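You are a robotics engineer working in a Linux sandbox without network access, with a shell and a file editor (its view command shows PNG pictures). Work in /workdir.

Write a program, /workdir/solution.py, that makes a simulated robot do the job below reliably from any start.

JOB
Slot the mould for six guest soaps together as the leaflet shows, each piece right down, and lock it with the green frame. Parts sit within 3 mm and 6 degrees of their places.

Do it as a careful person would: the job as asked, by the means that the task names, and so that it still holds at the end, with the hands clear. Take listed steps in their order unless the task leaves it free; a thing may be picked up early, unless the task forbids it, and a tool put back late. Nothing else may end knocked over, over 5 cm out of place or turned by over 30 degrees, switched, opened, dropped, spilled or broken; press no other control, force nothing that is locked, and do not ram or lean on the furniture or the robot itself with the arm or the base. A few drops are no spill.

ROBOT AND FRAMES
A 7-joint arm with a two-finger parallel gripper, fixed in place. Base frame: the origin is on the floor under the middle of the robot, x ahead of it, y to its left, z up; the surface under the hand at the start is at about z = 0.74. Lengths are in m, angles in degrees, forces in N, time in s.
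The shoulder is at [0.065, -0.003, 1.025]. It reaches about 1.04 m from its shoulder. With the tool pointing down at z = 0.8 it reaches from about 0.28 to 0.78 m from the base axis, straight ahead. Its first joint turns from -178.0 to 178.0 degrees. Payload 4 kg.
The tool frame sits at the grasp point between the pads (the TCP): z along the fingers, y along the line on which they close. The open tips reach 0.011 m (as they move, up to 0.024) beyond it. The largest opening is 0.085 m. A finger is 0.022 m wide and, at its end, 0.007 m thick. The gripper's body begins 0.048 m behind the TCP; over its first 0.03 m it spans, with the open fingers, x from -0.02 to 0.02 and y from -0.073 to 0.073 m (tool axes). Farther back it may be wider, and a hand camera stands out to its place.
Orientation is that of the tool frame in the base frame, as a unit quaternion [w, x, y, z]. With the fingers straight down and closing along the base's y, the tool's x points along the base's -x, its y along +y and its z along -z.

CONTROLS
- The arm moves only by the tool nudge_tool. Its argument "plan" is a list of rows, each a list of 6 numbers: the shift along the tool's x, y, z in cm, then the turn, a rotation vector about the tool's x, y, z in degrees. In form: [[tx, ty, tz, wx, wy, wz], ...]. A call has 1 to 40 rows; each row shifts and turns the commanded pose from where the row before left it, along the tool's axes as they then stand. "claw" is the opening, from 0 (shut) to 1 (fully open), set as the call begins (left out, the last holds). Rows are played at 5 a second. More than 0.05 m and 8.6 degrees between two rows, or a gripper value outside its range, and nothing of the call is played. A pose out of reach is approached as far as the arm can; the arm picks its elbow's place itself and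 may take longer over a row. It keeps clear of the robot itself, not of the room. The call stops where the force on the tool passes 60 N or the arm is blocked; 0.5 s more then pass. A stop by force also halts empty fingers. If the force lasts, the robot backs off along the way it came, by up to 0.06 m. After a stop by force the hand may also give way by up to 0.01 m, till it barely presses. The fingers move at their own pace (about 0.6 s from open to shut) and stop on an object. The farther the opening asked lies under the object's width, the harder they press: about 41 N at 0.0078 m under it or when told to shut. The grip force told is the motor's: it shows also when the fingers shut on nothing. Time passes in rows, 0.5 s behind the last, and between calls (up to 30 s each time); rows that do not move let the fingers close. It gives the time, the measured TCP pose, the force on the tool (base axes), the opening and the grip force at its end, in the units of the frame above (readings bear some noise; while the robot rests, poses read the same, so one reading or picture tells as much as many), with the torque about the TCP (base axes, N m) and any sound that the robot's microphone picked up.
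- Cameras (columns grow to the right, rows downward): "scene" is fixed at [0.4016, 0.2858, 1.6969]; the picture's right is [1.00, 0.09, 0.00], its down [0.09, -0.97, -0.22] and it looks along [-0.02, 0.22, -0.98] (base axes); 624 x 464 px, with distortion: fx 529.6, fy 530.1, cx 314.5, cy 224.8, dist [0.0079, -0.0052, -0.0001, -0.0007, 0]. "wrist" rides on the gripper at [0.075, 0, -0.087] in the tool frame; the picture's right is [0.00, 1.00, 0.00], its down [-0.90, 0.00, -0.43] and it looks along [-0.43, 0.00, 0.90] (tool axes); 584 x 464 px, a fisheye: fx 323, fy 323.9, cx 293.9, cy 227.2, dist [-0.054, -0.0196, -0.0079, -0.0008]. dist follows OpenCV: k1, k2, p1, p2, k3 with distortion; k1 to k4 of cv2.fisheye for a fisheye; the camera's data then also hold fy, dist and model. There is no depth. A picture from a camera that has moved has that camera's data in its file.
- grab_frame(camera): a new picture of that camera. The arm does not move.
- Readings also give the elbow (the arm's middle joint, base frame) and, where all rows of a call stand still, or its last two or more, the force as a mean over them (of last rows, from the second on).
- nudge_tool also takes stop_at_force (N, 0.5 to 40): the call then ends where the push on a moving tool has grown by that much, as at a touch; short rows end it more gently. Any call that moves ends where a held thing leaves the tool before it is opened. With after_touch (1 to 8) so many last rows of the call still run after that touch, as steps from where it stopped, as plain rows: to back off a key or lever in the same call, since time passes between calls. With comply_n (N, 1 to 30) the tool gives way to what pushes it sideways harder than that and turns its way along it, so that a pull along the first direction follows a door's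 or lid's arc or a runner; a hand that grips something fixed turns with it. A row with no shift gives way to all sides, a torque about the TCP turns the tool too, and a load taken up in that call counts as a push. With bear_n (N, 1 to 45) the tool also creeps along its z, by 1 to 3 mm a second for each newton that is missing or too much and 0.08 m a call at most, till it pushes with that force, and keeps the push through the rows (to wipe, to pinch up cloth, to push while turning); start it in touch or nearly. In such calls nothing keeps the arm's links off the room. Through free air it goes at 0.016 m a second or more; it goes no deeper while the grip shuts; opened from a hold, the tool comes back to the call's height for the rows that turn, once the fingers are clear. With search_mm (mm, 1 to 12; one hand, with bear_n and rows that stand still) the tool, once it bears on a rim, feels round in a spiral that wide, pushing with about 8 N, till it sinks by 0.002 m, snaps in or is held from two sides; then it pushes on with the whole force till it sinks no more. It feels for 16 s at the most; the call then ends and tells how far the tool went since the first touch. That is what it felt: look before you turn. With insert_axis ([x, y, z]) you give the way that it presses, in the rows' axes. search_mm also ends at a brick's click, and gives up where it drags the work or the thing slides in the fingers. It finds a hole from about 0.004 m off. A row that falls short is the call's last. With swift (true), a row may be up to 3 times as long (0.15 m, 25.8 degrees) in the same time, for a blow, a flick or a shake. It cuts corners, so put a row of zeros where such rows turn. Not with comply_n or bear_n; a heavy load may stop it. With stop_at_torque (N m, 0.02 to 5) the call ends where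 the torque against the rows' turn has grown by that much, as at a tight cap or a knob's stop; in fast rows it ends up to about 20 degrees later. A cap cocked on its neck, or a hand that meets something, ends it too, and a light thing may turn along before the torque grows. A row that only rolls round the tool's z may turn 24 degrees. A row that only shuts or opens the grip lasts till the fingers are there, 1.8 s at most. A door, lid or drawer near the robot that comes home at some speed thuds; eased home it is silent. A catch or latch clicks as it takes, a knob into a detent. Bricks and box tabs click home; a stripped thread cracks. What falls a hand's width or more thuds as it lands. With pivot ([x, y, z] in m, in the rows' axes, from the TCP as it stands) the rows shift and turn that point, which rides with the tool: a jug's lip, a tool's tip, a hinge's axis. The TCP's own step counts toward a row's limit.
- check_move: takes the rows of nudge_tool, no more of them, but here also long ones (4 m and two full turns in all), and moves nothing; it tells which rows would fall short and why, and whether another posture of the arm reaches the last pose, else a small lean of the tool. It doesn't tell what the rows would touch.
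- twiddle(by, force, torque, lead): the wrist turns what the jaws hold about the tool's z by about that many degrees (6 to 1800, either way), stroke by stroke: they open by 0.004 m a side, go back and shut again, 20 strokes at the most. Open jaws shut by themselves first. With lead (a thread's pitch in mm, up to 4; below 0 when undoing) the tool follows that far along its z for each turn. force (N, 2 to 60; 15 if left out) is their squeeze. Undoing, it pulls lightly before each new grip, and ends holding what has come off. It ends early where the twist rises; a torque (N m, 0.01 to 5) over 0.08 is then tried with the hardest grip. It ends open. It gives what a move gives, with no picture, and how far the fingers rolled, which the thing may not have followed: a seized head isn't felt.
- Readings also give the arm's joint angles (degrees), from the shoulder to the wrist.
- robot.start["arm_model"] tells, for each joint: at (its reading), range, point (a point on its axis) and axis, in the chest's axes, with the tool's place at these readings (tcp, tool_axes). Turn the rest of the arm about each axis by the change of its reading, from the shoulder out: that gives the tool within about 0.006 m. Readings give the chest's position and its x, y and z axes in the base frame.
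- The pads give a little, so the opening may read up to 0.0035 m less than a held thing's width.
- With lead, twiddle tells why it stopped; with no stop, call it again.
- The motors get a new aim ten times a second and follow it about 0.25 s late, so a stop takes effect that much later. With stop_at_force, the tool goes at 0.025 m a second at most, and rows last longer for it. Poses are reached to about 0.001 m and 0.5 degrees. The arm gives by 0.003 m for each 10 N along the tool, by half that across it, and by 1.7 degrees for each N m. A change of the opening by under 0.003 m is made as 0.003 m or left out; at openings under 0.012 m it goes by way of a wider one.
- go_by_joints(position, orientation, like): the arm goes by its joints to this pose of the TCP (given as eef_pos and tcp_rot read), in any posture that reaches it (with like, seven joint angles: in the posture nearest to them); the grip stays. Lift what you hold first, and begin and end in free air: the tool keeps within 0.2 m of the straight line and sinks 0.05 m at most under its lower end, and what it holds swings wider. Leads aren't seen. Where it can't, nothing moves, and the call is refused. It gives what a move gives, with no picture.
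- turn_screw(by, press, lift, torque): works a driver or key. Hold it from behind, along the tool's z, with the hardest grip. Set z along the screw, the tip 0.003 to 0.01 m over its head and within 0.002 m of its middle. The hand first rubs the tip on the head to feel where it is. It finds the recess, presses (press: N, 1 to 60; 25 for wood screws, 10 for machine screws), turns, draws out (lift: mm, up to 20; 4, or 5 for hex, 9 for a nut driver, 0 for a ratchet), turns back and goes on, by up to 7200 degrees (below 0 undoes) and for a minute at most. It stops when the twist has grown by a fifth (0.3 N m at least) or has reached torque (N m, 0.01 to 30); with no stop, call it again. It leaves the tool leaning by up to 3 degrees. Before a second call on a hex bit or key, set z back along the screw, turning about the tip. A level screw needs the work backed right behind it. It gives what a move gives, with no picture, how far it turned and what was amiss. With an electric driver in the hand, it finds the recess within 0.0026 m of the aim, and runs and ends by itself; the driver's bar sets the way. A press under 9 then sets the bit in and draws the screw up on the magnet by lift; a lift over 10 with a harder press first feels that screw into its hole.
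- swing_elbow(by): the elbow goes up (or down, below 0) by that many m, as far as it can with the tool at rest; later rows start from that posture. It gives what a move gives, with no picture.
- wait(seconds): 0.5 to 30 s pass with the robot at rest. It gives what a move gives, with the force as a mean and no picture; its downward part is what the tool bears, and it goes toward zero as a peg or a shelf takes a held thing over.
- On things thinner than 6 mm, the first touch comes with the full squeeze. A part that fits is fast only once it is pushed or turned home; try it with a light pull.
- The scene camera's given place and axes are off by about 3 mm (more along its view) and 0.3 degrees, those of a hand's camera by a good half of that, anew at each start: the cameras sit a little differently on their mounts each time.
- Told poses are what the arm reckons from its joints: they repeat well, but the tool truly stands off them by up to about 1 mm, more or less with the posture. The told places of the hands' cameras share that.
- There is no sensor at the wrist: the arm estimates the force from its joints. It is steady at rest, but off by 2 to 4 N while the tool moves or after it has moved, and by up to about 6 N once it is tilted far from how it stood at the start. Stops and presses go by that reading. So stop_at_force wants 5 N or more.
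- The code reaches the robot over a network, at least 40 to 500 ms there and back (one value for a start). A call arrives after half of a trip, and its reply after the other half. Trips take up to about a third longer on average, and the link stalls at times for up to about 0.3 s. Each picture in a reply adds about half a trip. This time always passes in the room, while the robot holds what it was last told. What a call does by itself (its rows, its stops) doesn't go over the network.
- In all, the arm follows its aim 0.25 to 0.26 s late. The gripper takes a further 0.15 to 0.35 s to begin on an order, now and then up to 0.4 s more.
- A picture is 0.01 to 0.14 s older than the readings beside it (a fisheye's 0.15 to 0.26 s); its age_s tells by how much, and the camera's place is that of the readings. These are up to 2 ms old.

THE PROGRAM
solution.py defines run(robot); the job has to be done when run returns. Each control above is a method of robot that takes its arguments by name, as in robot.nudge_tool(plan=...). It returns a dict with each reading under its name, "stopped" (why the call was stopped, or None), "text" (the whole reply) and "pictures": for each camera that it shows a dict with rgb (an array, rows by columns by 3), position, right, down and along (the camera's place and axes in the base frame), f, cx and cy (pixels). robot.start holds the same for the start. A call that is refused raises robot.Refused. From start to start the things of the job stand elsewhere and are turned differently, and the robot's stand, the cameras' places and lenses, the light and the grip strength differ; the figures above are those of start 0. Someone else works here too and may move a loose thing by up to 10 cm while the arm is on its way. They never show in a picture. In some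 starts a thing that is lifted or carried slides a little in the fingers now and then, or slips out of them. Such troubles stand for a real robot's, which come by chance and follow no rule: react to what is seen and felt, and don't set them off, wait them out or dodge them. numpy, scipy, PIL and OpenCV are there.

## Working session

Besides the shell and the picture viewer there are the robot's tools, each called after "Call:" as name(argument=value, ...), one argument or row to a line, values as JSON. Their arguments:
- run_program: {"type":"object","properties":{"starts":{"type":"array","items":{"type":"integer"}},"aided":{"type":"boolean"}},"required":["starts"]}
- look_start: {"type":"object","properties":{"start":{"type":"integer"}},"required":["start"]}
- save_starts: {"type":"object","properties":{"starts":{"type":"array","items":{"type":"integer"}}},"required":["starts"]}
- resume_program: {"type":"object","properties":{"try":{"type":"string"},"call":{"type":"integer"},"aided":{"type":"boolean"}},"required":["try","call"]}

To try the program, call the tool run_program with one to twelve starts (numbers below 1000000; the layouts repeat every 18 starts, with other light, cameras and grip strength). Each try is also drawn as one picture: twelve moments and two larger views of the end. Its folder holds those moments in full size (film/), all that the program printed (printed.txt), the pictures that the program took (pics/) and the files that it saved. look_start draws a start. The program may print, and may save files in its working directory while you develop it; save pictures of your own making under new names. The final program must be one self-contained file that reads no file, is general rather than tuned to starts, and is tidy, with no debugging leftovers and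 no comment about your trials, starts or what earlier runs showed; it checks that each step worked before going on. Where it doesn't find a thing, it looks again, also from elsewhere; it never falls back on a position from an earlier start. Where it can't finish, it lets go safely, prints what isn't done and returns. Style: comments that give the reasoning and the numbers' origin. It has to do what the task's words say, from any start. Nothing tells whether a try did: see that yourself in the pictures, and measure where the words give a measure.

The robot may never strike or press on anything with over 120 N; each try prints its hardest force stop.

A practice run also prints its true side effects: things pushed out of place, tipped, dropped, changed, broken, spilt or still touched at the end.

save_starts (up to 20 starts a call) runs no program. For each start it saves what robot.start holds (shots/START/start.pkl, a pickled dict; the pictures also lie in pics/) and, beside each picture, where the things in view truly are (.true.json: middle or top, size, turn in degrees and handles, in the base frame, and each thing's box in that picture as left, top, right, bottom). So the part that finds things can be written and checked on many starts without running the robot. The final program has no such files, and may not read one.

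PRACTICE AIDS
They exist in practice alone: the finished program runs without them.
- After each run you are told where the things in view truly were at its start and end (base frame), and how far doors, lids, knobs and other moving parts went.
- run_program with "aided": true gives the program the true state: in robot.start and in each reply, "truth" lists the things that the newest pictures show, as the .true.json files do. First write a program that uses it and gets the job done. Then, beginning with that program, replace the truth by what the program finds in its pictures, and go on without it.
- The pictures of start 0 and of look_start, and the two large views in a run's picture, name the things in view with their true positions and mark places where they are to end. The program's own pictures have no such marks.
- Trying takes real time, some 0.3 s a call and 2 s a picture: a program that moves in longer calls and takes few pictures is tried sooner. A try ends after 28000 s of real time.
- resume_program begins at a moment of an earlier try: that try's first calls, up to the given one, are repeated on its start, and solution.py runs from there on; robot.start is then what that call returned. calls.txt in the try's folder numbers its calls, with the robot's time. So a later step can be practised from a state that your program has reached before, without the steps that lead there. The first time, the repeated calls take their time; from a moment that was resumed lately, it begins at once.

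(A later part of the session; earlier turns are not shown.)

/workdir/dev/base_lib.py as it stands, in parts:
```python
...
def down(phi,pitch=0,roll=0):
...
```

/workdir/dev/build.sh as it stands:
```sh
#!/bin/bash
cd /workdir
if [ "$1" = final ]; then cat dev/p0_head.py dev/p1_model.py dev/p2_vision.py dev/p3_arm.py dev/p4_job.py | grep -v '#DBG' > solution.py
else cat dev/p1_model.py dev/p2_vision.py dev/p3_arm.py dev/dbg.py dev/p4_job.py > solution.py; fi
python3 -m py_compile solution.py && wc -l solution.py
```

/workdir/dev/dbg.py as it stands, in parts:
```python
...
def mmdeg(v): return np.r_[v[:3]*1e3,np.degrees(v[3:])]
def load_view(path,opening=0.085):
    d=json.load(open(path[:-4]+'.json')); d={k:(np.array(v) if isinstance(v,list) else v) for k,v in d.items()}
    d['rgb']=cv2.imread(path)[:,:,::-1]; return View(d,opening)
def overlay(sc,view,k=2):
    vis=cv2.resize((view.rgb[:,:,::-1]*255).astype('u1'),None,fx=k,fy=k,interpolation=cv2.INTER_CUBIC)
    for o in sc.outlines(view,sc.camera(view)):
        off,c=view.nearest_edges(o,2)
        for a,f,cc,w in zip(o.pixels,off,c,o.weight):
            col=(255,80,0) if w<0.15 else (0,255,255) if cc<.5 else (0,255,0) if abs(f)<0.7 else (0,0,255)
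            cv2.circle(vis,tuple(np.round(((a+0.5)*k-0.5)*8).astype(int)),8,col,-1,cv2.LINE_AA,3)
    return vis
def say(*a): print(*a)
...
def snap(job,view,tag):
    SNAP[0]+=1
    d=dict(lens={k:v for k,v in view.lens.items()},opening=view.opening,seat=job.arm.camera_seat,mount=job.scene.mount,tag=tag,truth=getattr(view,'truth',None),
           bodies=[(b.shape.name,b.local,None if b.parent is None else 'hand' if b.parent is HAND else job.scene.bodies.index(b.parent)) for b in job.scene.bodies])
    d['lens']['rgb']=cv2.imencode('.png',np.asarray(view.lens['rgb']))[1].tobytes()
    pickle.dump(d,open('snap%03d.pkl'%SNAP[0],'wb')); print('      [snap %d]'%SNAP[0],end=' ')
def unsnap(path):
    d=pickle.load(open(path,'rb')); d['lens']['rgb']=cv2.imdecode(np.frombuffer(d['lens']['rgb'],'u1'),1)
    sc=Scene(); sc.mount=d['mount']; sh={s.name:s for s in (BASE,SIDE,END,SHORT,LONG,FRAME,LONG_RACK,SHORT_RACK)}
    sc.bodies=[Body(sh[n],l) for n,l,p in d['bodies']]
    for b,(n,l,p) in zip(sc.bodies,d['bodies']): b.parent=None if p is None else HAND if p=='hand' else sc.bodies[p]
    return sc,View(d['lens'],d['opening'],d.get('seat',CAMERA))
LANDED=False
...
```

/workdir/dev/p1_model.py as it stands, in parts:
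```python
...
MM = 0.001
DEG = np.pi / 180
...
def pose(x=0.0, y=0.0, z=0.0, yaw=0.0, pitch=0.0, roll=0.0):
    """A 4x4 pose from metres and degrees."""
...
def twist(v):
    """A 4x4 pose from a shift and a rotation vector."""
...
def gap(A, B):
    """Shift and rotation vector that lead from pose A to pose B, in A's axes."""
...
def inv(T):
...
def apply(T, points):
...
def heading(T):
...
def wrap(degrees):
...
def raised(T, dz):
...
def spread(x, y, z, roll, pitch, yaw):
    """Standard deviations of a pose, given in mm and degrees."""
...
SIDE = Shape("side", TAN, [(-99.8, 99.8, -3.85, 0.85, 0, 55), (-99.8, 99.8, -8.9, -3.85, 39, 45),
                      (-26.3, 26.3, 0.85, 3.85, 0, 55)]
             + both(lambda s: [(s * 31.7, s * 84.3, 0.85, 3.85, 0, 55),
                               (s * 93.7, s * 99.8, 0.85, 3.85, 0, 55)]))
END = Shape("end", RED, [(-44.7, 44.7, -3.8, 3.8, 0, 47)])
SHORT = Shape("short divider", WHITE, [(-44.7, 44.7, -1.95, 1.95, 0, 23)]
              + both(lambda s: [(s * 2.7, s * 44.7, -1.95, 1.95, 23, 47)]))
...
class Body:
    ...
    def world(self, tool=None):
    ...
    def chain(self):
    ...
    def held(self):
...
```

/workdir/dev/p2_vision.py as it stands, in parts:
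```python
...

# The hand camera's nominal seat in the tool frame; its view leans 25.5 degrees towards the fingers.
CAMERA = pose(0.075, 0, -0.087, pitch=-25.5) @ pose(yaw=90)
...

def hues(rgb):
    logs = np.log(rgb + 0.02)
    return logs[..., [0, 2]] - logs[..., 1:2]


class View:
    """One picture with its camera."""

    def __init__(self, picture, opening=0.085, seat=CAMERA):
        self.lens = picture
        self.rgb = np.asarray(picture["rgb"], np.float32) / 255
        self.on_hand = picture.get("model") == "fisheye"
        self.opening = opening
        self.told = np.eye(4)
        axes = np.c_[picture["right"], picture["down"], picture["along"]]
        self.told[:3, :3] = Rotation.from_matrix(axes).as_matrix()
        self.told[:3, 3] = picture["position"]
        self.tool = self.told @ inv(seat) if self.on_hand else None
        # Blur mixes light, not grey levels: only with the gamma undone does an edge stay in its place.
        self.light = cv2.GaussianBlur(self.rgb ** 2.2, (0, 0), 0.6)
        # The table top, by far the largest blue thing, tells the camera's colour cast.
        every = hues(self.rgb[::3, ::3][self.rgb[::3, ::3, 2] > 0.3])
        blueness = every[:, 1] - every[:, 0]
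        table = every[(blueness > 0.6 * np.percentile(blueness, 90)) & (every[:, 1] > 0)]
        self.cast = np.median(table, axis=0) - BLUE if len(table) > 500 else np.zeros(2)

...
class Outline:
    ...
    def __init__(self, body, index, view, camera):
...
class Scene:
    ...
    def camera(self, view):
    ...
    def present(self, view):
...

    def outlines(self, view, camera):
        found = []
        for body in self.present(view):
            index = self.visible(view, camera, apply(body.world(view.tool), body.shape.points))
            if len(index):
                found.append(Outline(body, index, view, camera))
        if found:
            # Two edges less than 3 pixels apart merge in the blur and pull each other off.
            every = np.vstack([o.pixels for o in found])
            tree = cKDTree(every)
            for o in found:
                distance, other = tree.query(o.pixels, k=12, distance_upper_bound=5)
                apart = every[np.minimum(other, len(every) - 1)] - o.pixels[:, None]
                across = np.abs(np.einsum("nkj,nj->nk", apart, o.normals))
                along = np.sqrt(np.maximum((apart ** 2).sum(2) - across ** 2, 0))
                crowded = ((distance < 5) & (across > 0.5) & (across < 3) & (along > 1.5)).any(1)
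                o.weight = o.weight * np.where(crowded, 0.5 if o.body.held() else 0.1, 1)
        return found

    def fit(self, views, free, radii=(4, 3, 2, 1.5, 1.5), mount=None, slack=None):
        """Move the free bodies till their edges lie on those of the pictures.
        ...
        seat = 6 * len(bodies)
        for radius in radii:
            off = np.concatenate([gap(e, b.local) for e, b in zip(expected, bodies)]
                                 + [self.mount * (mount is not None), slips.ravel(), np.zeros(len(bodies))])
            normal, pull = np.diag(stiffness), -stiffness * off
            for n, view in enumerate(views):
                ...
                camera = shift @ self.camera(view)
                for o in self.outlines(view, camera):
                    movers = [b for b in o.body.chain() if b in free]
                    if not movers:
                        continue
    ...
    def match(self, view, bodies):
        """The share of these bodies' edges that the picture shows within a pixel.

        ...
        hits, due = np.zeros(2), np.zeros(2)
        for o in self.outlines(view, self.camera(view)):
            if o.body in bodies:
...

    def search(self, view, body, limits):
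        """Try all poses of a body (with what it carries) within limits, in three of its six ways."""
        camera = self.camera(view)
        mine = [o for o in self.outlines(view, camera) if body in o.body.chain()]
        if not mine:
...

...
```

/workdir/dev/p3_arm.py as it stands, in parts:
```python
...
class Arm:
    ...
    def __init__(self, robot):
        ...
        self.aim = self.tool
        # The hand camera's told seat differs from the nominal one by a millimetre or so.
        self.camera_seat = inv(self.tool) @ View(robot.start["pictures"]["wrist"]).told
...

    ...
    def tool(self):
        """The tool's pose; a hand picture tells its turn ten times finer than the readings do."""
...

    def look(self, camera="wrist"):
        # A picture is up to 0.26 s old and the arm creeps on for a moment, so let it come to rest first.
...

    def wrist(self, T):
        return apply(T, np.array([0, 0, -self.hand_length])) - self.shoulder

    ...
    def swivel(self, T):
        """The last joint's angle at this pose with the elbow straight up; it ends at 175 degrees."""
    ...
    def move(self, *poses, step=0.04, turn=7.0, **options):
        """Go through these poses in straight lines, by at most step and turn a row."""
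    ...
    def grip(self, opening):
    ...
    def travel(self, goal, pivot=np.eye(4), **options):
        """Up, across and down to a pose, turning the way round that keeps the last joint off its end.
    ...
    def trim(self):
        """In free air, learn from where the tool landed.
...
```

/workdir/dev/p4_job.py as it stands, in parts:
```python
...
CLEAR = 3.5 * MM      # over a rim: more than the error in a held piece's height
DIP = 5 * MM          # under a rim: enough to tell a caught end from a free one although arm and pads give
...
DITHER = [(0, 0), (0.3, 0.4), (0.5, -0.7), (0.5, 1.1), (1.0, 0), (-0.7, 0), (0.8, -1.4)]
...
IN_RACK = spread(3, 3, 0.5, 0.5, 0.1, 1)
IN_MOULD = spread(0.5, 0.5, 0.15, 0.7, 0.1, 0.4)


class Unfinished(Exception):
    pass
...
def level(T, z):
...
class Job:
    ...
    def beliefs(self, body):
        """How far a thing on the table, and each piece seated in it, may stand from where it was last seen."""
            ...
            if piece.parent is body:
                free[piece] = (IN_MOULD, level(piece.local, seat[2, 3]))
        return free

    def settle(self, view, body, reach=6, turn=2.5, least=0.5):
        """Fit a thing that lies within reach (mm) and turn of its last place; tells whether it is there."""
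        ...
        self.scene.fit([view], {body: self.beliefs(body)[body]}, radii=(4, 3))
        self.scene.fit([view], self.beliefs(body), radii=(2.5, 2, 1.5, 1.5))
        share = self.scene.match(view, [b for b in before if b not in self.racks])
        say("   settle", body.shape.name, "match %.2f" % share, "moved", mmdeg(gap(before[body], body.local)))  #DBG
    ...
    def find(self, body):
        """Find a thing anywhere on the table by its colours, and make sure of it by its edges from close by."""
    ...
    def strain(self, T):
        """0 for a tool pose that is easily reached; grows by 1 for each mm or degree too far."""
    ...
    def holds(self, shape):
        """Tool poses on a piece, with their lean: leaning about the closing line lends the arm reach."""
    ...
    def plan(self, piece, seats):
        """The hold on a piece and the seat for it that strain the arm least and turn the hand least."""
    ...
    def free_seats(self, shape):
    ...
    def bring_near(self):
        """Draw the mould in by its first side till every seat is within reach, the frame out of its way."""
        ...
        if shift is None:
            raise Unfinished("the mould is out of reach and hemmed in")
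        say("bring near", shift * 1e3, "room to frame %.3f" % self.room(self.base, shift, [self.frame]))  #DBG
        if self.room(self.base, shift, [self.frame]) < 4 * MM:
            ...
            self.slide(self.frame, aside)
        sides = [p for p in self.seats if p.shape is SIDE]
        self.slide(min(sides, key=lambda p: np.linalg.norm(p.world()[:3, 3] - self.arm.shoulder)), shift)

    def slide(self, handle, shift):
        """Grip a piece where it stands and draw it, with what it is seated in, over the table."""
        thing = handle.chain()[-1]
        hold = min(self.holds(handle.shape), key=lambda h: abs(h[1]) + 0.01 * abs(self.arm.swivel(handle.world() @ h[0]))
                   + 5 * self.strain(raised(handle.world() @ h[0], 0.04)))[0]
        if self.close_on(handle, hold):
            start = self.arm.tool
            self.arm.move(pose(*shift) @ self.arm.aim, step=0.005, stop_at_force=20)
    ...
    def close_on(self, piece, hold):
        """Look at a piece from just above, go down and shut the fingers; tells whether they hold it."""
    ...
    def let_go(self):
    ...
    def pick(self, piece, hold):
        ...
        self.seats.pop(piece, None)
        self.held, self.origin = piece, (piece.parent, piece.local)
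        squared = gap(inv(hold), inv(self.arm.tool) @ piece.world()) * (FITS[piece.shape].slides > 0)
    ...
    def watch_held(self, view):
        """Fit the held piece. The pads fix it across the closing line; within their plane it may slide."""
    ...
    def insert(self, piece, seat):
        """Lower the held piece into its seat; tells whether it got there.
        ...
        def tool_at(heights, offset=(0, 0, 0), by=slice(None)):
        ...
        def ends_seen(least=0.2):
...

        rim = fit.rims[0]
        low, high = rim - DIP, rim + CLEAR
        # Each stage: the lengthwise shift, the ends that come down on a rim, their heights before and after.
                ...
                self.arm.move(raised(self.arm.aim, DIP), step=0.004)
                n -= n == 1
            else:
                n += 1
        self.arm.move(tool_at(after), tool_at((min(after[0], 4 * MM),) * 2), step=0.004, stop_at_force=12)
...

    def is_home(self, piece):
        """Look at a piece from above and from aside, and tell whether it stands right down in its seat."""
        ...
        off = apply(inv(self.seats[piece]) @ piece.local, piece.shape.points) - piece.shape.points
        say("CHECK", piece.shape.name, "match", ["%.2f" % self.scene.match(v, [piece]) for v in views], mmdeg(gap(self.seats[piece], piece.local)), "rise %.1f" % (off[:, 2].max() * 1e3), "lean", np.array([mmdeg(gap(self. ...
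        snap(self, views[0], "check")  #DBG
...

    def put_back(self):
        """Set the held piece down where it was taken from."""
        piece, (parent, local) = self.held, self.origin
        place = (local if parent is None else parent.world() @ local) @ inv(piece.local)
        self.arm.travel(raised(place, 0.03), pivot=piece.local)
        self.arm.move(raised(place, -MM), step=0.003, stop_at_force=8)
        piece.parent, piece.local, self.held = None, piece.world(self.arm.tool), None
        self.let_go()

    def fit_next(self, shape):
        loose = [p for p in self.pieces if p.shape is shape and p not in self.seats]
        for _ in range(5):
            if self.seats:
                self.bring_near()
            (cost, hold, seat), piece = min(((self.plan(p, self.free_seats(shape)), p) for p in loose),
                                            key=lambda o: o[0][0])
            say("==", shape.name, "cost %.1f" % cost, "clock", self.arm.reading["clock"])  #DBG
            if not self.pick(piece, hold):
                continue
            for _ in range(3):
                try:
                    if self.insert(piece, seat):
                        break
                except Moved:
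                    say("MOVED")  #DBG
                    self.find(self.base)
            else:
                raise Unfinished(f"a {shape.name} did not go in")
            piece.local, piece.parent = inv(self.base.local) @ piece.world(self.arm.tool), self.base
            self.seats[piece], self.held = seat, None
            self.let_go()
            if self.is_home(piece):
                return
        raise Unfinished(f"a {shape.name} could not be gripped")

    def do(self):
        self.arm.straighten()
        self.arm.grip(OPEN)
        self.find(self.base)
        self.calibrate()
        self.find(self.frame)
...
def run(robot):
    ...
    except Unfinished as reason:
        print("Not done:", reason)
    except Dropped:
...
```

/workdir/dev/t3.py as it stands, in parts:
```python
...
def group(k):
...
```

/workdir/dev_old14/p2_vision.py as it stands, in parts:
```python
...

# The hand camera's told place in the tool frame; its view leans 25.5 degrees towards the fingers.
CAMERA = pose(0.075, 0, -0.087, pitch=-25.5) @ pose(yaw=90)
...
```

```bash
cd /workdir; cat > dev/t7.py <<'EOF'
import re,sys
for f in ('p1_model','p2_vision','dbg'): exec(open(f'/workdir/dev/{f}.py').read())
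for run in sys.argv[1:]:
    txt=open(f'runs/{run}/printed.txt').read()
    rows=[];last=None
    for m in re.finditer(r'TOOLDIFF \[([^\]]*)\]|\[snap (\d+)\]',txt):
        if m.group(1): last=np.array(m.group(1).split(),float)
        elif last is not None:
            sc,v=unsnap(f'runs/{run}/snap{int(m.group(2)):03d}.pkl')
            T=v.tool@inv(twist(np.r_[last[:3]*MM,last[3:]*DEG])); last=None
            d=gap(T,v.told@inv(CAMERA))
            cam=(v.told[:3,3]-(T@CAMERA)[:3,3])*1e3
            rows.append((int(m.group(2)),heading(T),T[:3,3],mmdeg(d),cam))
    print(run,len(rows))
    seen=[]
    for n,h,p,d,cam in rows:
        if any(abs(wrap(h-a))<15 and np.linalg.norm(p-b)<0.07 for a,b in seen): continue
        seen.append((h,p)); print('%3d h %5.0f'%(n,h),p,'tool-frame',d,'world cam',cam)
EOF
python3 dev/t7.py 016_start4 016_start5 016_start6 2>&1 | cut -c1-150
```

```text
016_start4 124
  1 h    42 [0.46 0.36 0.9 ] tool-frame [ 1.55 -0.29 -0.52 -0.06 -0.04 -0.06] world cam [0.89 1.42 0.47]
  3 h    38 [0.33 0.21 0.9 ] tool-frame [ 1.33 -0.32 -0.04 -0.11 -0.03 -0.1 ] world cam [ 0.72  1.33 -0.01]
  4 h    67 [0.25 0.44 0.9 ] tool-frame [ 1.13 -0.   -0.11 -0.02  0.1  -0.06] world cam [0.3  0.94 0.24]
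  6 h    17 [0.54 0.15 0.9 ] tool-frame [ 1.3  -0.43 -0.09 -0.11  0.01 -0.14] world cam [1.   1.12 0.1 ]
  8 h    45 [0.25 0.44 0.84] tool-frame [ 1.23 -0.21 -0.13  0.05  0.05 -0.13] world cam [0.62 1.02 0.2 ]
  9 h   -49 [0.51 0.4  0.83] tool-frame [ 0.02 -1.15 -0.01 -0.02 -0.05 -0.11] world cam [ 1.06  0.79 -0.07]
 23 h   -50 [0.46 0.36 0.89] tool-frame [-0.08 -1.    0.18 -0.08 -0.03 -0.09] world cam [ 0.91  0.82 -0.23]
 27 h   130 [0.43 0.33 0.84] tool-frame [ 0.72  1.36 -0.13  0.08 -0.1  -0.14] world cam [0.44 1.51 0.  ]
 32 h   129 [0.48 0.38 0.89] tool-frame [ 0.42  0.88 -0.24  0.02  0.07 -0.09] world cam [0.42 0.76 0.33]
 35 h    45 [0.57 0.21 0.83] tool-frame [ 1.69 -0.21 -0.39 -0.02 -0.02 -0.1 ] world cam [0.96 1.48 0.36]
 36 h    39 [0.53 0.3  0.87] tool-frame [ 1.36 -0.15 -0.26 -0.04 -0.04 -0.07] world cam [0.92 1.12 0.2 ]
 73 h    40 [0.53 0.3  0.8 ] tool-frame [ 1.27 -0.27  0.19 -0.01 -0.03 -0.07] world cam [ 0.78  1.12 -0.24]
 77 h    45 [0.49 0.12 0.83] tool-frame [ 1.51 -0.53 -0.6  -0.01  0.02 -0.1 ] world cam [0.59 1.52 0.62]
 78 h    39 [0.41 0.44 0.87] tool-frame [ 1.16 -0.23 -0.77  0.01  0.1  -0.12] world cam [0.55 0.92 0.9 ]
016_start5 71
  1 h    48 [0.47 0.45 0.9 ] tool-frame [ 0.78  1.08 -0.35  0.06 -0.07 -0.07] world cam [ 1.4  -0.08  0.25]
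  3 h    52 [0.32 0.33 0.9 ] tool-frame [ 0.66  0.79  0.    0.03 -0.1  -0.23] world cam [ 0.92  0.31 -0.14]
  4 h    71 [0.24 0.52 0.9 ] tool-frame [ 0.27  0.46 -0.48  0.06  0.02 -0.18] world cam [0.38 0.13 0.5 ]
  6 h    25 [0.54 0.22 0.9 ] tool-frame [ 0.6   0.49 -0.35  0.04 -0.07 -0.13] world cam [ 0.8  -0.05  0.25]
  8 h    45 [0.25 0.51 0.84] tool-frame [ 0.44  0.53 -0.27  0.05 -0.06 -0.12] world cam [0.7  0.05 0.18]
  9 h   -65 [0.53 0.47 0.83] tool-frame [ 0.5  -0.64 -0.57 -0.13  0.07 -0.04] world cam [0.97 0.01 0.65]
 16 h   -65 [0.48 0.44 0.89] tool-frame [-0.   -0.68 -0.18 -0.13 -0.02 -0.2 ] world cam [1.05 0.45 0.15]
 20 h   115 [0.44 0.42 0.83] tool-frame [-0.4   0.9  -0.29  0.07  0.02 -0.03] world cam [1.07 0.02 0.3 ]
 25 h   115 [0.5  0.45 0.89] tool-frame [-0.3   0.63 -0.19  0.08  0.08 -0.02] world cam [ 0.84 -0.08  0.3 ]
 28 h    45 [0.57 0.28 0.83] tool-frame [ 0.61  0.74 -0.08  0.08 -0.09 -0.16] world cam [ 0.99  0.07 -0.04]
 29 h    24 [0.53 0.36 0.87] tool-frame [ 0.33  0.61  0.2   0.02 -0.15 -0.07] world cam [ 0.74 -0.28 -0.4 ]
 33 h    24 [0.53 0.37 0.8 ] tool-frame [ 0.92  0.44 -0.33  0.02 -0.09 -0.1 ] world cam [1.11 0.12 0.18]
016_start6 105
  1 h    36 [0.56 0.36 0.9 ] tool-frame [ 0.59  1.04  0.21 -0.13  0.09  0.07] world cam [ 0.91 -0.5  -0.08]
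  3 h    34 [0.42 0.24 0.9 ] tool-frame [ 0.9   1.16 -0.08 -0.06 -0.01  0.07] world cam [ 1.4  -0.47  0.07]
  4 h    59 [0.32 0.45 0.9 ] tool-frame [ 0.18  0.72  0.17 -0.07  0.07  0.04] world cam [ 0.61 -0.29 -0.08]
  6 h    15 [0.61 0.15 0.9 ] tool-frame [ 0.91  0.43 -0.31 -0.06  0.12 -0.01] world cam [ 0.79 -0.13  0.47]
  9 h   -30 [0.59 0.41 0.84] tool-frame [ 0.83 -0.23  0.23  0.03  0.13  0.02] world cam [ 0.62 -0.19 -0.05]
 14 h   -31 [0.56 0.35 0.89] tool-frame [ 1.05 -0.3   0.29 -0.05  0.19 -0.03] world cam [ 0.86 -0.04 -0.03]
 17 h    45 [0.29 0.47 0.84] tool-frame [ 0.46  1.28 -0.37 -0.11  0.05  0.08] world cam [ 1.13 -0.6   0.43]
 18 h   149 [0.54 0.32 0.83] tool-frame [-1.21  0.28 -0.23  0.01 -0.2   0.03] world cam [ 0.96 -0.18 -0.02]
 23 h   149 [0.57 0.37 0.89] tool-frame [-0.88 -0.01 -0.48 -0.06 -0.07  0.  ] world cam [ 0.62 -0.49  0.39]
 26 h    45 [0.64 0.21 0.83] tool-frame [ 0.34  1.1  -0.84 -0.15  0.14 -0.06] world cam [ 0.65 -0.47  1.04]
 27 h    59 [0.65 0.32 0.87] tool-frame [ 0.24  1.03 -0.08 -0.16  0.05  0.04] world cam [ 0.8  -0.31  0.16]
 41 h    59 [0.65 0.32 0.8 ] tool-frame [ 0.12  0.9  -0.12 -0.17 -0.09  0.04] world cam [ 0.73 -0.16 -0.01]
 45 h    45 [0.56 0.12 0.83] tool-frame [ 0.81  0.97 -0.31 -0.17  0.06  0.03] world cam [ 1.04 -0.03  0.4 ]
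 46 h    58 [0.5  0.41 0.87] tool-frame [ 0.2   1.02 -0.06 -0.18  0.09  0.05] world cam [ 0.73 -0.39  0.19]
```

```bash
cd /workdir; ls -l --time-style=full-iso runs/016_start*/printed.txt runs/015_start*/printed.txt solution.py | awk '{print $7,$9}'; cat > dev/t8.py <<'EOF'
for f in ('p1_model','p2_vision','dbg'): exec(open(f'/workdir/dev/{f}.py').read())
np.set_printoptions(precision=6)
for n in (9,10,11,12):
    sc,v=unsnap(f'runs/016_start4/snap{n:03d}.pkl')
    print(v.lens['position'],v.lens['right'],v.lens['along'],v.lens['age_s'])
d=pickle.load(open('shots/4/start.pkl','rb')); print(d['pictures']['wrist']['position'],d['eef_pos'],d['tcp_rot'])
EOF
python3 dev/t8.py; ls runs/016_start4/pics | head -4; cat runs/016_start4/pics/$(ls runs/016_start4/pics | grep json | head -3 | tail -1) | head -c 700; tail -3 runs/016_start4/calls.txt
```

```text
11:50:01.311713535 runs/015_start13/printed.txt
12:03:14.385808726 runs/015_start4/printed.txt
12:35:15.149973716 runs/016_start2/printed.txt
13:00:55.072348481 runs/016_start4/printed.txt
12:44:27.551590396 runs/016_start5/printed.txt
12:56:32.381128561 runs/016_start6/printed.txt
12:09:00.948401488 solution.py
[0.5559 0.3439 0.9197] [-0.7527 -0.6584  0.002 ] [-0.2849  0.3229 -0.9026] 0.232
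[0.5596 0.3377 0.8985] [-0.7635 -0.6458  0.002 ] [-0.3077  0.361  -0.8803] 0.246
[0.5581 0.3393 0.8929] [-0.7637 -0.6456  0.0053] [-0.3002  0.3476 -0.8883] 0.259
[0.5586 0.3383 0.8991] [-0.7601 -0.6497  0.0027] [-0.3059  0.3542 -0.8837] 0.253
[0.1227 0.395  1.1408] [0.1972, 0.394, 1.0536] [0.0, 0.0, 1.0, 0.001]
000_scene.json
000_scene.png
000_wrist.json
000_wrist.png
{"position": [0.2877, 0.162, 1.6988], "right": [0.6553, -0.7554, 0.0], "down": [-0.7409, -0.6427, -0.1952], "along": [0.1475, 0.1279, -0.9808], "f": 551.3, "cx": 314.5, "cy": 224.8, "fy": 551.8, "dist": [0.0079, -0.0052, -0.0001, -0.0007, 0], "model": "radial", "age_s": 0.108}480 754.3 s nudge_tool
481 755.4 s wait
482 755.5 s grab_frame
```

```bash
cd /workdir; COLS=2 python3 dev/v.py 016_start6 1.5 107r 107; cp pics/a.png pics/b.png; COLS=2 python3 dev/v.py 016_start5 1.5 72r 72; python3 -c "
import cv2,numpy as np
cv2.imwrite('pics/a.png',np.vstack([cv2.imread('pics/b.png'),cv2.imread('pics/a.png')]))"
```

```text
(no output)
```

View /workdir/pics/a.png

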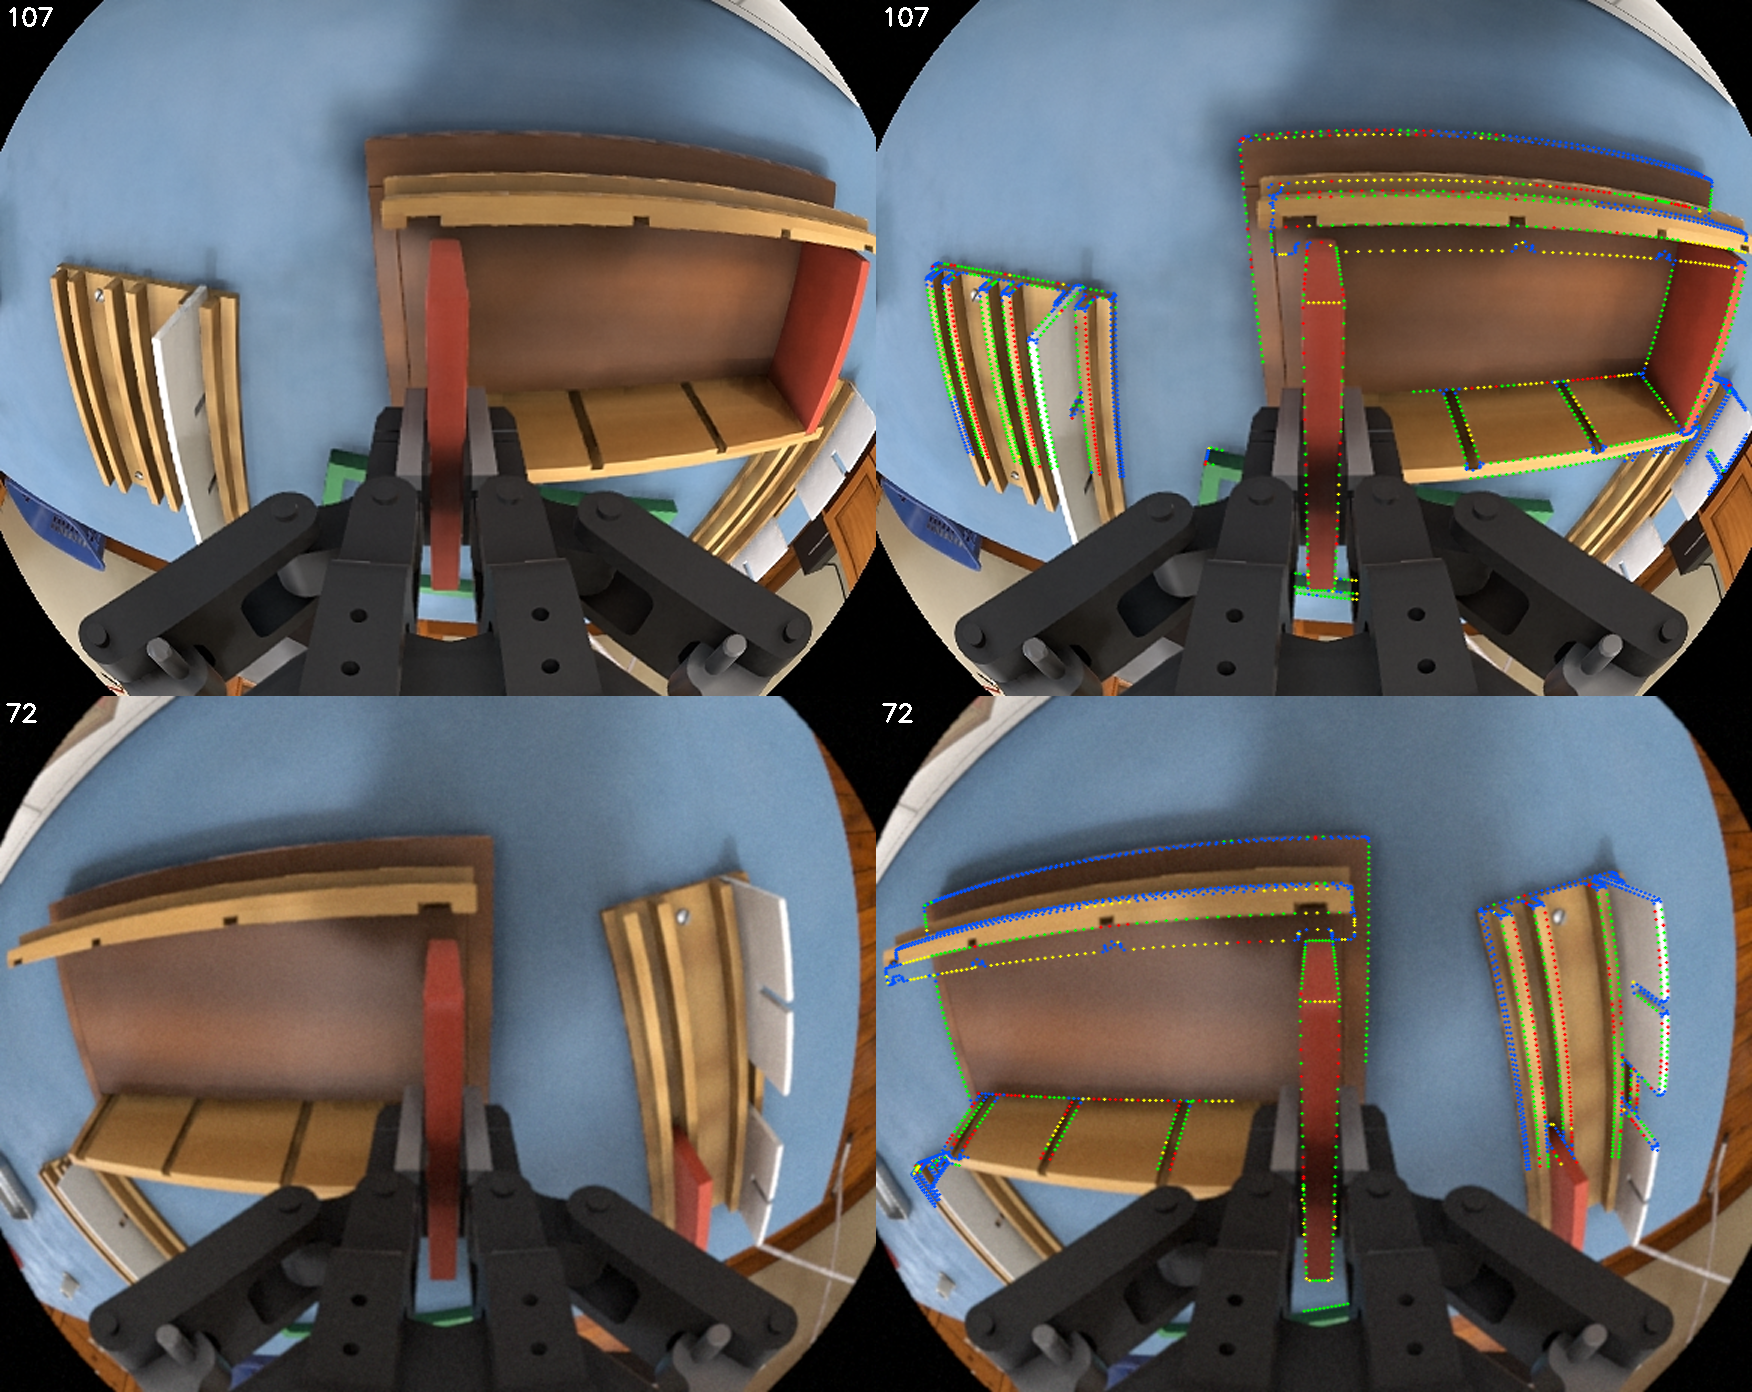

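```bash
cd /workdir; ls runs/015_start13/pics | grep -c png; ls runs/015_start13/*.pkl | wc -l; awk '{print $4}' runs/015_start13/calls.txt | sort | uniq -c; python3 - <<'EOF'
p='dev/p2_vision.py'; s=open(p).read()
a=s.index('    def __init__(self, picture, opening=0.085, seat'); b=s.index('        # Blur mixes light')
s=s[:a]+'''    def __init__(self, picture, told, opening):
        self.lens, self.told, self.opening = picture, told, opening
        self.rgb = np.asarray(picture["rgb"], np.float32) / 255
        self.on_hand = picture.get("model") == "fisheye"
        self.tool = told @ inv(CAMERA) if self.on_hand else None
'''+s[b:]
s=s.replace('''def hues(rgb):''','''def camera_pose(picture):
    T = pose(*picture["position"])
    T[:3, :3] = Rotation.from_matrix(np.c_[picture["right"], picture["down"], picture["along"]]).as_matrix()
    return T


def hues(rgb):''')
s=s.replace("nominal seat in the tool frame","told place in the tool frame")
open(p,'w').write(s)

p='dev/p3_arm.py'; s=open(p).read()
a=s.index("        # The hand camera's told seat differs"); b=s.index("        model =")
s=s[:a]+'''        self.errors = []
        self.camera_at(robot.start["pictures"]["wrist"])
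'''+s[b:]
a=s.index('    def look('); b=s.index('    def wrist(')
s=s[:a]+'''    def camera_at(self, picture):
        """The hand camera's pose in the frame of the tool's readings.

        Its told pose is off from those by a shift and a turn that stay the same in the room, a millimetre
        and a tenth of a degree or so. The mean over all pictures takes the readings' rounding out of them.
        """
        told, due = camera_pose(picture), self.tool @ CAMERA
        self.errors.append(np.r_[(due - told)[:3, 3], Rotation.from_matrix((due @ inv(told))[:3, :3]).as_rotvec()])
        error = twist(np.mean(self.errors, axis=0))
        told[:3, :3] = error[:3, :3] @ told[:3, :3]
        return pose(*error[:3, 3]) @ told

    def look(self, camera="wrist"):
        # A picture is up to 0.26 s old and the arm creeps on for a moment, so let it come to rest first.
        self.reading, self.seen = self.robot.wait(seconds=0.5), None
        reply = self.robot.grab_frame(camera=camera)
        picture = reply["pictures"][camera]
        view = View(picture, self.camera_at(picture) if camera == "wrist" else camera_pose(picture), self.opening)
        if view.on_hand and np.abs(mmdeg(gap(self.tool, view.tool))[:3]).max() > 0.5: say("   TOOLDIFF", mmdeg(gap(self.tool, view.tool)))  #DBG
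        view.truth = reply.get("truth")  #DBG
        self.seen = view.tool
        return view

'''+s[b:]
open(p,'w').write(s)

p='dev/dbg.py'; s=open(p).read()
s=s.replace("seat=job.arm.camera_seat,","told=view.told,")
s=s.replace("View(d['lens'],d['opening'],d.get('seat',CAMERA))","View(d['lens'],d['told'] if 'told' in d else camera_pose(d['lens']),d['opening'])\n    if 'seat' in d: v.tool=v.told@inv(d['seat'])\n    return sc,v").replace("    return sc,View(","    v=View(")
s=s.replace("return View(d,opening)","return View(d,camera_pose(d),opening)")
open(p,'w').write(s)
EOF
tail -22 dev/dbg.py | head -14 | cut -c1-200
cat > dev/t9.py <<'EOF'
import sys,time
for f in ('p1_model','p2_vision','dbg'): exec(open(f'/workdir/dev/{f}.py').read())
run=sys.argv[1]
for n in map(int,sys.argv[2:]):
    sc,v=unsnap(f'/workdir/runs/{run}/snap{n:03d}.pkl')
    base=sc.bodies[0]; out=[]; t=time.time()
    for p in sc.bodies:
        if p.shape is SIDE and p.parent is base:
            seat=pose(yaw=0 if p.local[1,3]<0 else 180)@pose(0,-0.0464,0.008)
            m0=sc.match(v,[p]); p.local=seat@pose(roll=4)
            sc.search(v,p,spread(1.5,1,0,6,0,0))
            sc.fit([v],{p:spread(.5,.5,.3,.7,.1,.3)},radii=(2.5,2,1.5))
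            out.append('%.2f>%.2f %s'%(m0,sc.match(v,[p]),mmdeg(gap(seat,p.local))[[0,1,3]]))
    print(n,' | '.join(out),'%.2fs'%(time.time()-t))
EOF
python3 dev/t9.py 016_start6 100 107 110; python3 dev/t9.py 016_start5 29 30 31 32 33 34 35 36 40 72;  python3 dev/t9.py 015_start13 27 28 29 30 31 45 46 47 48 49 64 66 68 73 75 77
```

```text
80
80
      1 go_by_joints
     78 grab_frame
    139 nudge_tool
     78 wait
    d=dict(lens={k:v for k,v in view.lens.items()},opening=view.opening,told=view.told,mount=job.scene.mount,tag=tag,truth=getattr(view,'truth',None),
           bodies=[(b.shape.name,b.local,None if b.parent is None else 'hand' if b.parent is HAND else job.scene.bodies.index(b.parent)) for b in job.scene.bodies])
    d['lens']['rgb']=cv2.imencode('.png',np.asarray(view.lens['rgb']))[1].tobytes()
    pickle.dump(d,open('snap%03d.pkl'%SNAP[0],'wb')); print('      [snap %d]'%SNAP[0],end=' ')
def unsnap(path):
    d=pickle.load(open(path,'rb')); d['lens']['rgb']=cv2.imdecode(np.frombuffer(d['lens']['rgb'],'u1'),1)
    sc=Scene(); sc.mount=d['mount']; sh={s.name:s for s in (BASE,SIDE,END,SHORT,LONG,FRAME,LONG_RACK,SHORT_RACK)}
    sc.bodies=[Body(sh[n],l) for n,l,p in d['bodies']]
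    for b,(n,l,p) in zip(sc.bodies,d['bodies']): b.parent=None if p is None else HAND if p=='hand' else sc.bodies[p]
    v=View(d['lens'],d['told'] if 'told' in d else camera_pose(d['lens']),d['opening'])
    if 'seat' in d: v.tool=v.told@inv(d['seat'])
    return sc,v
LANDED=False
NAMES={'base':'mould base','side':'mould side','end':'mould end','frame':'clamping frame'}
100 0.32>0.93 [-0.53  0.09  6.48] | 0.95>0.95 [-0.35  0.47  0.48] 1.32s
107 0.46>0.98 [-0.64 -0.38  5.85] | 0.96>0.94 [-0.38  0.54  0.6 ] 1.25s
110 0.46>0.96 [-0.51  0.69  6.71] | 0.95>0.96 [-0.25  0.37  0.52] 1.29s
29 0.87>0.87 [-0.58 -1.08 -0.74] | 0.99>0.99 [-0.7   0.6   0.14] 1.33s
30 0.84>0.87 [-0.7   0.93  1.51] | 0.99>0.99 [-0.81  0.56  0.04] 1.33s
31 0.77>0.87 [-0.58  1.1   2.7 ] | 0.93>0.95 [-1.16 -0.06 -0.23] 1.31s
32 0.81>0.82 [-0.52 -0.11  1.45] | 0.56>0.61 [-1.25 -0.3   0.08] 1.28s
33 0.09>0.81 [-0.5  -1.31  7.56] | 0.61>0.63 [ 0.22  1.41 -0.35] 0.89s
34 0.35>0.89 [-0.74 -0.1   7.36] | 0.99>0.99 [-0.75  0.63 -0.09] 1.00s
35 0.33>0.80 [-0.3   0.63  7.32] | 0.99>0.99 [-0.58  0.14 -0.38] 1.10s
36 0.29>0.83 [-0.45  0.36  7.11] | 0.99>0.95 [-1.1  -0.29 -0.36] 1.22s
40 0.36>0.88 [-0.42  0.75  7.7 ] | 0.41>0.42 [-1.31 -0.36  0.75] 1.23s
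72 0.26>0.95 [-0.42 -0.09  7.14] | 0.66>0.56 [-0.34  0.4   7.51] 1.34s
27 0.92>0.92 [-0.51 -0.06 -0.15] | 0.97>0.97 [-1.06 -0.67 -0.63] 1.33s
28 0.92>0.92 [-0.54 -0.25 -0.28] | 0.96>0.96 [-0.79 -0.19  0.08] 1.36s
29 0.90>0.86 [-0.41  0.64  0.88] | 0.94>0.94 [-0.71  0.2   0.43] 1.25s
30 0.87>0.87 [-0.43 -0.16  0.48] | 0.52>0.53 [-0.76 -0.08  0.15] 1.30s
31 0.86>0.87 [-0.34  0.01  2.78] | 0.62>0.80 [-0.67 -0.3   0.04] 1.22s
45 0.92>0.90 [-0.    1.02  4.51] | 0.96>0.96 [-0.65 -0.21 -0.2 ] 1.22s
46 0.76>0.77 [-0.18  0.35  3.5 ] | 0.95>0.95 [-0.2   0.57  0.36] 0.97s
47 0.87>0.90 [0.1  0.94 2.97] | 0.97>0.93 [-0.59 -0.64 -0.43] 0.96s
48 0.84>0.83 [ 0.41 -0.7   0.92] | 0.02>0.07 [-0.05 -0.16 -1.26] 1.37s
49 0.81>0.83 [ 0.44 -0.08  2.9 ] | 0.75>0.21 [-0.43  0.04 -2.08] 1.30s
64 0.83>0.86 [ 0.7  -0.07  0.09] | 0.88>0.85 [-0.31  0.08  0.27] 0.95s
66 0.95>0.95 [0.68 0.07 0.37] | 0.95>0.95 [-0.55 -0.07 -0.16] 1.04s
68 0.68>1.00 [0.47 0.29 0.66] | 0.96>0.95 [-0.53  0.26  0.17] 0.88s
73 0.87>0.11 [-0.   -0.92  4.88] | 0.79>0.79 [-0.92  0.04 -0.04] 0.96s
75 0.80>0.82 [ 0.07 -0.93 -0.83] | 0.57>0.66 [-1.28  0.07 -1.28] 1.13s
77 0.92>0.91 [ 0.18 -0.9  -0.39] | 0.65>0.63 [-0.32 -0.01 -0.54] 1.17s
```

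```bash
cd /workdir; python3 - <<'EOF'
p='dev/p2_vision.py'; s=open(p).read()
s=s.replace('''    def outlines(self, view, camera):
        found = []
        for body in self.present(view):
''','''    def outlines(self, view, camera, bodies):
        """The outlines of these bodies, of what they carry, and of what is in the hand."""
        found = []
        for body in self.present(view):
            if not body.held() and not any(b in bodies for b in body.chain()):
                continue
''')
s=s.replace("for o in self.outlines(view, camera):\n                    movers","for o in self.outlines(view, camera, bodies):\n                    movers")
s=s.replace("for o in self.outlines(view, self.camera(view)):","for o in self.outlines(view, self.camera(view), bodies):")
s=s.replace("self.outlines(view, camera) if body in","self.outlines(view, camera, [body]) if body in")
open(p,'w').write(s)
p='dev/dbg.py'; s=open(p).read()
s=s.replace("sc.outlines(view,sc.camera(view))","sc.outlines(view,sc.camera(view),sc.bodies)")
open(p,'w').write(s)

p='dev/p4_job.py'; s=open(p).read()
s=s.replace('''IN_MOULD = spread(0.5, 0.5, 0.15, 0.7, 0.1, 0.4)
''','''IN_MOULD = spread(0.5, 0.5, 0.15, 0.7, 0.1, 0.4)
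PLAY = spread(1.2, 1.5, 0, 0, 0, 1.5)
TIPPED = pose(z=0.0005, roll=7)       # a side pushed past its balance rests so on its groove's outer rim
''')
s=s.replace('''                free[piece] = (IN_MOULD, level(piece.local, seat[2, 3]))
        return free
''','''                expected = seat @ twist(np.clip(gap(seat, piece.local), -PLAY, PLAY))
                free[piece] = (IN_MOULD, expected @ TIPPED if self.tipped(piece) else expected)
        return free

    def sides(self):
        return [piece for piece in self.seats if piece.shape is SIDE]

    def tipped(self, piece):
        """Whether this is a side whose top is farther out than its groove's play explains."""
        top = apply(inv(self.seats[piece]) @ piece.local, piece.shape.high * [0, 0, 1])
        return piece.shape is SIDE and top[1] < -4 * MM

    def follow_side(self, view, side):
        """A side that no longer matches the picture has probably been tipped, or has fallen back."""
        share, before = self.scene.match(view, [side]), side.local
        if share < 0.6:
            side.local = self.seats[side] @ pose(roll=3.5)
            self.scene.search(view, side, spread(1.2, 0.8, 0, 5, 0, 0))
            self.scene.fit([view], {side: IN_MOULD}, radii=(2.5, 1.5))
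            if self.scene.match(view, [side]) < max(share + 0.2, 0.6):
                side.local = before
            else:  #DBG
                say("   side refit %.2f" % share, mmdeg(gap(before, side.local)))  #DBG
''')
s=s.replace('''        self.scene.fit([view], self.beliefs(body), radii=(2.5, 2, 1.5, 1.5))
        share =''','''        for side in self.sides() if body is self.base else ():
            self.follow_side(view, side)
        self.scene.fit([view], self.beliefs(body), radii=(2.5, 2, 1.5, 1.5))
        share =''')
s=s.replace('''        sides = [p for p in self.seats if p.shape is SIDE]
        self.slide(min(sides, key''','''        self.slide(min(self.sides(), key''')
s=s.replace('''    def slide(self, handle, shift):
        """Grip a piece where it stands and draw it, with what it is seated in, over the table."""
        thing = handle.chain()[-1]
        hold = min(self.holds(handle.shape), key=lambda h: abs(h[1]) + 0.01 * abs(self.arm.swivel(handle.world() @ h[0]))
                   + 5 * self.strain(raised(handle.world() @ h[0], 0.04)))[0]
        if self.close_on(handle, hold):
''','''    def easiest_hold(self, piece):
        def cost(hold, lean):
            above = raised(piece.world() @ hold, 0.04)
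            return 5 * self.strain(above) + abs(lean) + 0.01 * abs(self.arm.swivel(above))
        return min(self.holds(piece.shape), key=lambda h: cost(*h))[0]

    def stand_up(self, side):
        """Set a tipped side upright by shutting the fingers on it where it should stand."""
        say("STAND UP")  #DBG
        self.arm.travel(raised(self.base.local @ self.seats[side] @ self.easiest_hold(side), 0.04), claw=0.5)
        if not self.settle(self.arm.look(), self.base):
            return self.find(self.base)
        if self.tipped(side):
            if self.arm.move(self.base.local @ self.seats[side] @ self.easiest_hold(side), step=0.005, stop_at_force=10):
                self.arm.grip(0)
                side.local = self.seats[side]
            self.let_go()
            self.settle(self.arm.look(), self.base)

    def slide(self, handle, shift):
        """Grip a piece where it stands and draw it, with what it is seated in, over the table."""
        thing = handle.chain()[-1]
        if self.close_on(handle, self.easiest_hold(handle)):
''')
a=s.index("        rim = fit.rims[0]\n        low, high"); b=s.index("    def is_home(")
s=s[:a]+'''        def at_heights(ends, heights):
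            return (ends[:, 2] < np.add(heights, 0.45 * DIP)).all()

        rim = fit.rims[0]
        low, high = rim - DIP, rim + CLEAR
        # Each stage: the lengthwise shift, the ends that come down on a rim, their heights before and after.
        stages = [(-fit.lead, [0], (high, high + DIP + CLEAR), (low, high)), (fit.lead, [1], (low, high), (low, low))]
        stages += [(0, [0, 1], (r + CLEAR,) * 2, (r - DIP,) * 2) for r in fit.rims[1:]]
        self.arm.travel(tool_at((rim + 0.025,) * 2), pivot=piece.local)
        ends_seen(least=0.5)
        fails, sense = [0] * len(stages), [1] * len(stages)
        n, aside = 0, np.zeros(2)
        while n < len(stages):
            if fails[n] == len(DITHER) or any(map(self.tipped, self.sides())):
                return False
            shift, entering, before, after = stages[n]
            along, across = np.multiply(DITHER[fails[n]], MM)
            # The second end is tried round the line on which the first went in.
            aside = aside * (n == 1) + across * sense[n] * np.array([n != 1, 1])
            offset = np.r_[shift + along * (np.sign(shift) or 1), aside]
            self.arm.move(tool_at(before, offset, entering), step=0.004, stop_at_force=12)
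            if n == 0:
                self.arm.trim()
                ends_seen()
            self.arm.move(tool_at(after, offset, entering), step=0.002, stop_at_force=8)
            say("PECK", piece.shape.name, n, fails, offset * 1e3)  #DBG
            ends = ends_seen()
            entered = at_heights(ends, after)
            if entered and n == 1 and piece.shape in (END, SHORT):
                # An end that missed its 3 mm deep groove is not caught: it pushes that side out and would
                # wedge further down. Centred, it then stands the whole 2.15 mm short of its place.
                self.arm.move(tool_at((rim - 0.012,) * 2), step=0.003, stop_at_force=8)
                entered = (ends_seen()[:, 0] * [-1, 1]).max() < 1.6 * MM
            if entered:
                n += 1
                continue
            say("   FAILED")  #DBG
            if fails[n] == 0:
                sense[n] = -np.sign(ends[entering, 1].mean())
            fails[n] += 1
            self.arm.move(raised(self.arm.aim, before[0] + (n == 1) * DIP - ends[:, 2].min() + DIP), step=0.004)
            n -= n == 1
        self.arm.move(tool_at((min(after[0], 4 * MM),) * 2), step=0.004, stop_at_force=12)
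        self.arm.move(tool_at((-1.5 * MM,) * 2), step=0.002, stop_at_force=12)
        say("HOME", piece.shape.name)  #DBG
        return (ends_seen()[:, 2] < 1.8 * MM).all()

'''+s[b:]
s=s.replace('''            self.arm.move(raised(self.arm.aim, before[0] + (n == 1) * DIP - ends[:, 2].min() + DIP), step=0.004)
            n -= n == 1
''','''            n -= n == 1
            self.arm.move(raised(self.arm.aim, stages[n][2][0] - sunk), step=0.004)
''')
s=s.replace('''            entered = at_heights(ends, after)
''','''            entered, sunk = (ends[:, 2] < np.add(after, 0.45 * DIP)).all(), after[0]
''')
s=s.replace('''                self.arm.move(tool_at((rim - 0.012,) * 2), step=0.003, stop_at_force=8)
''','''                sunk = rim - 0.012
                self.arm.move(tool_at((sunk, sunk)), step=0.003, stop_at_force=8)
''')
s=s.replace('''        def at_heights(ends, heights):
            return (ends[:, 2] < np.add(heights, 0.45 * DIP)).all()

''','')
a=s.index("    def put_back("); b=s.index("    def do(self")
s=s[:a]+'''    def put_back(self):
        """Set the held piece down where it was taken from."""
        say("PUT BACK")  #DBG
        piece = self.held
        self.arm.travel(raised(self.origin @ inv(piece.local), 0.04), pivot=piece.local)
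        self.watch_held(self.arm.look())
        self.arm.move(raised(self.origin @ inv(piece.local), 0.016), step=0.008, stop_at_force=8)
        self.arm.trim()
        self.arm.move(raised(self.origin @ inv(piece.local), -MM), step=0.003, stop_at_force=8)
        piece.parent, piece.local, self.held = None, piece.world(self.arm.tool), None
        self.let_go()

    def place(self, piece, seat):
        for _ in range(3):
            try:
                if self.insert(piece, seat):
                    return True
            except Moved:
                say("MOVED")  #DBG
                self.find(self.base)
            if any(map(self.tipped, self.sides())):
                break
        return False

    def fit_next(self, shape):
        loose = [p for p in self.pieces if p.shape is shape and p not in self.seats]
        for _ in range(4):
            for side in filter(self.tipped, self.sides()):
                self.stand_up(side)
            if self.seats:
                self.bring_near()
            (cost, hold, seat), piece = min(((self.plan(p, self.free_seats(shape)), p) for p in loose),
                                            key=lambda o: o[0][0])
            say("==", shape.name, "cost %.1f" % cost, "clock", self.arm.reading["clock"])  #DBG
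            if not self.pick(piece, hold):
                continue
            if not self.place(piece, seat):
                self.put_back()
                continue
            piece.local, piece.parent = inv(self.base.local) @ piece.world(self.arm.tool), self.base
            self.seats[piece], self.held = seat, None
            self.let_go()
            if self.is_home(piece):
                return
        raise Unfinished(f"a {shape.name} did not go in")

'''+s[b:]
s=s.replace("self.held, self.origin = piece, (piece.parent, piece.local)","self.held, self.origin = piece, piece.world()")
s=s.replace('''"lean", np.array([mmdeg(gap(self.seats[p], p.local))[3] for p in self.seats if p.shape is SIDE]),''','''"lean", np.array([mmdeg(gap(self.seats[p], p.local))[3] for p in self.sides()]),''')
open(p,'w').write(s)
EOF
dev/build.sh; python3 dev/t9.py 016_start5 29 33
cat > dev/r.py <<'EOF'
# one-line-per-piece digest of runs: python3 dev/r.py 17
import sys,glob,re
for d in sorted(glob.glob('/workdir/runs/%03d_*'%int(sys.argv[1])),key=lambda s:int(s.split('start')[-1])):
    if len(sys.argv)>2 and d.split('start')[-1] not in sys.argv[2:]: continue
    out=[];cur=''
    for l in open(d+'/printed.txt'):
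        m=re.search(r'== (\w+).*cost ([\d.]+)',l)
        if m: out.append(cur); cur=m.group(1)[:2]+(('(c%.0f)'%float(m.group(2))) if float(m.group(2))>3 else '')+':'
        m=re.search(r'PECK [a-z ]+(\d)',l)
        if m: cur+=m.group(1)
        for k,t in (('FAILED','x'),('HOME','H'),('SLID','s'),('MOVED','<MOVED>'),('PUT BACK','<BACK>'),('STAND UP','<UP>'),('bring near','<NEAR>'),('DROPPED','<DROP>'),('side refit','r'),('out of reach','!'),('Traceback','<CRASH>'),('LOST','<LOST>')):
            if k in l: cur+=t
        if 'sweep' in l and len(out)>0: cur+='w'
        m=re.search(r'rise ([-\d.]+)',l)
        if m: cur+='(%s)'%m.group(1)
        if 'Not done' in l: cur+=' '+l[l.index('Not done'):].strip()
    print(d.split('/')[-1],' '.join(out+[cur]))
EOF
python3 dev/r.py 15
```

```text
1245 solution.py
29 0.87>0.87 [-0.58 -1.06 -0.73] | 0.99>0.99 [-0.7   0.65  0.2 ] 0.18s
33 0.09>0.81 [-0.5  -1.31  7.55] | 0.69>0.67 [ 0.21  1.4  -0.33] 0.16s
015_start4  si:HHH(-0.1) si:H(0.4) en:H(0.2) en:HHH(0.4) sh:H(-0.2) sh:HHH Not done: a short divider did not go in
015_start13  si:sH(-0.1) si:sH(0.9) en:sH(1.0) en:H(0.1) sh:H(0.2) sh:H(-0.2) lo:H(0.4) fr:H(-0.0)
```

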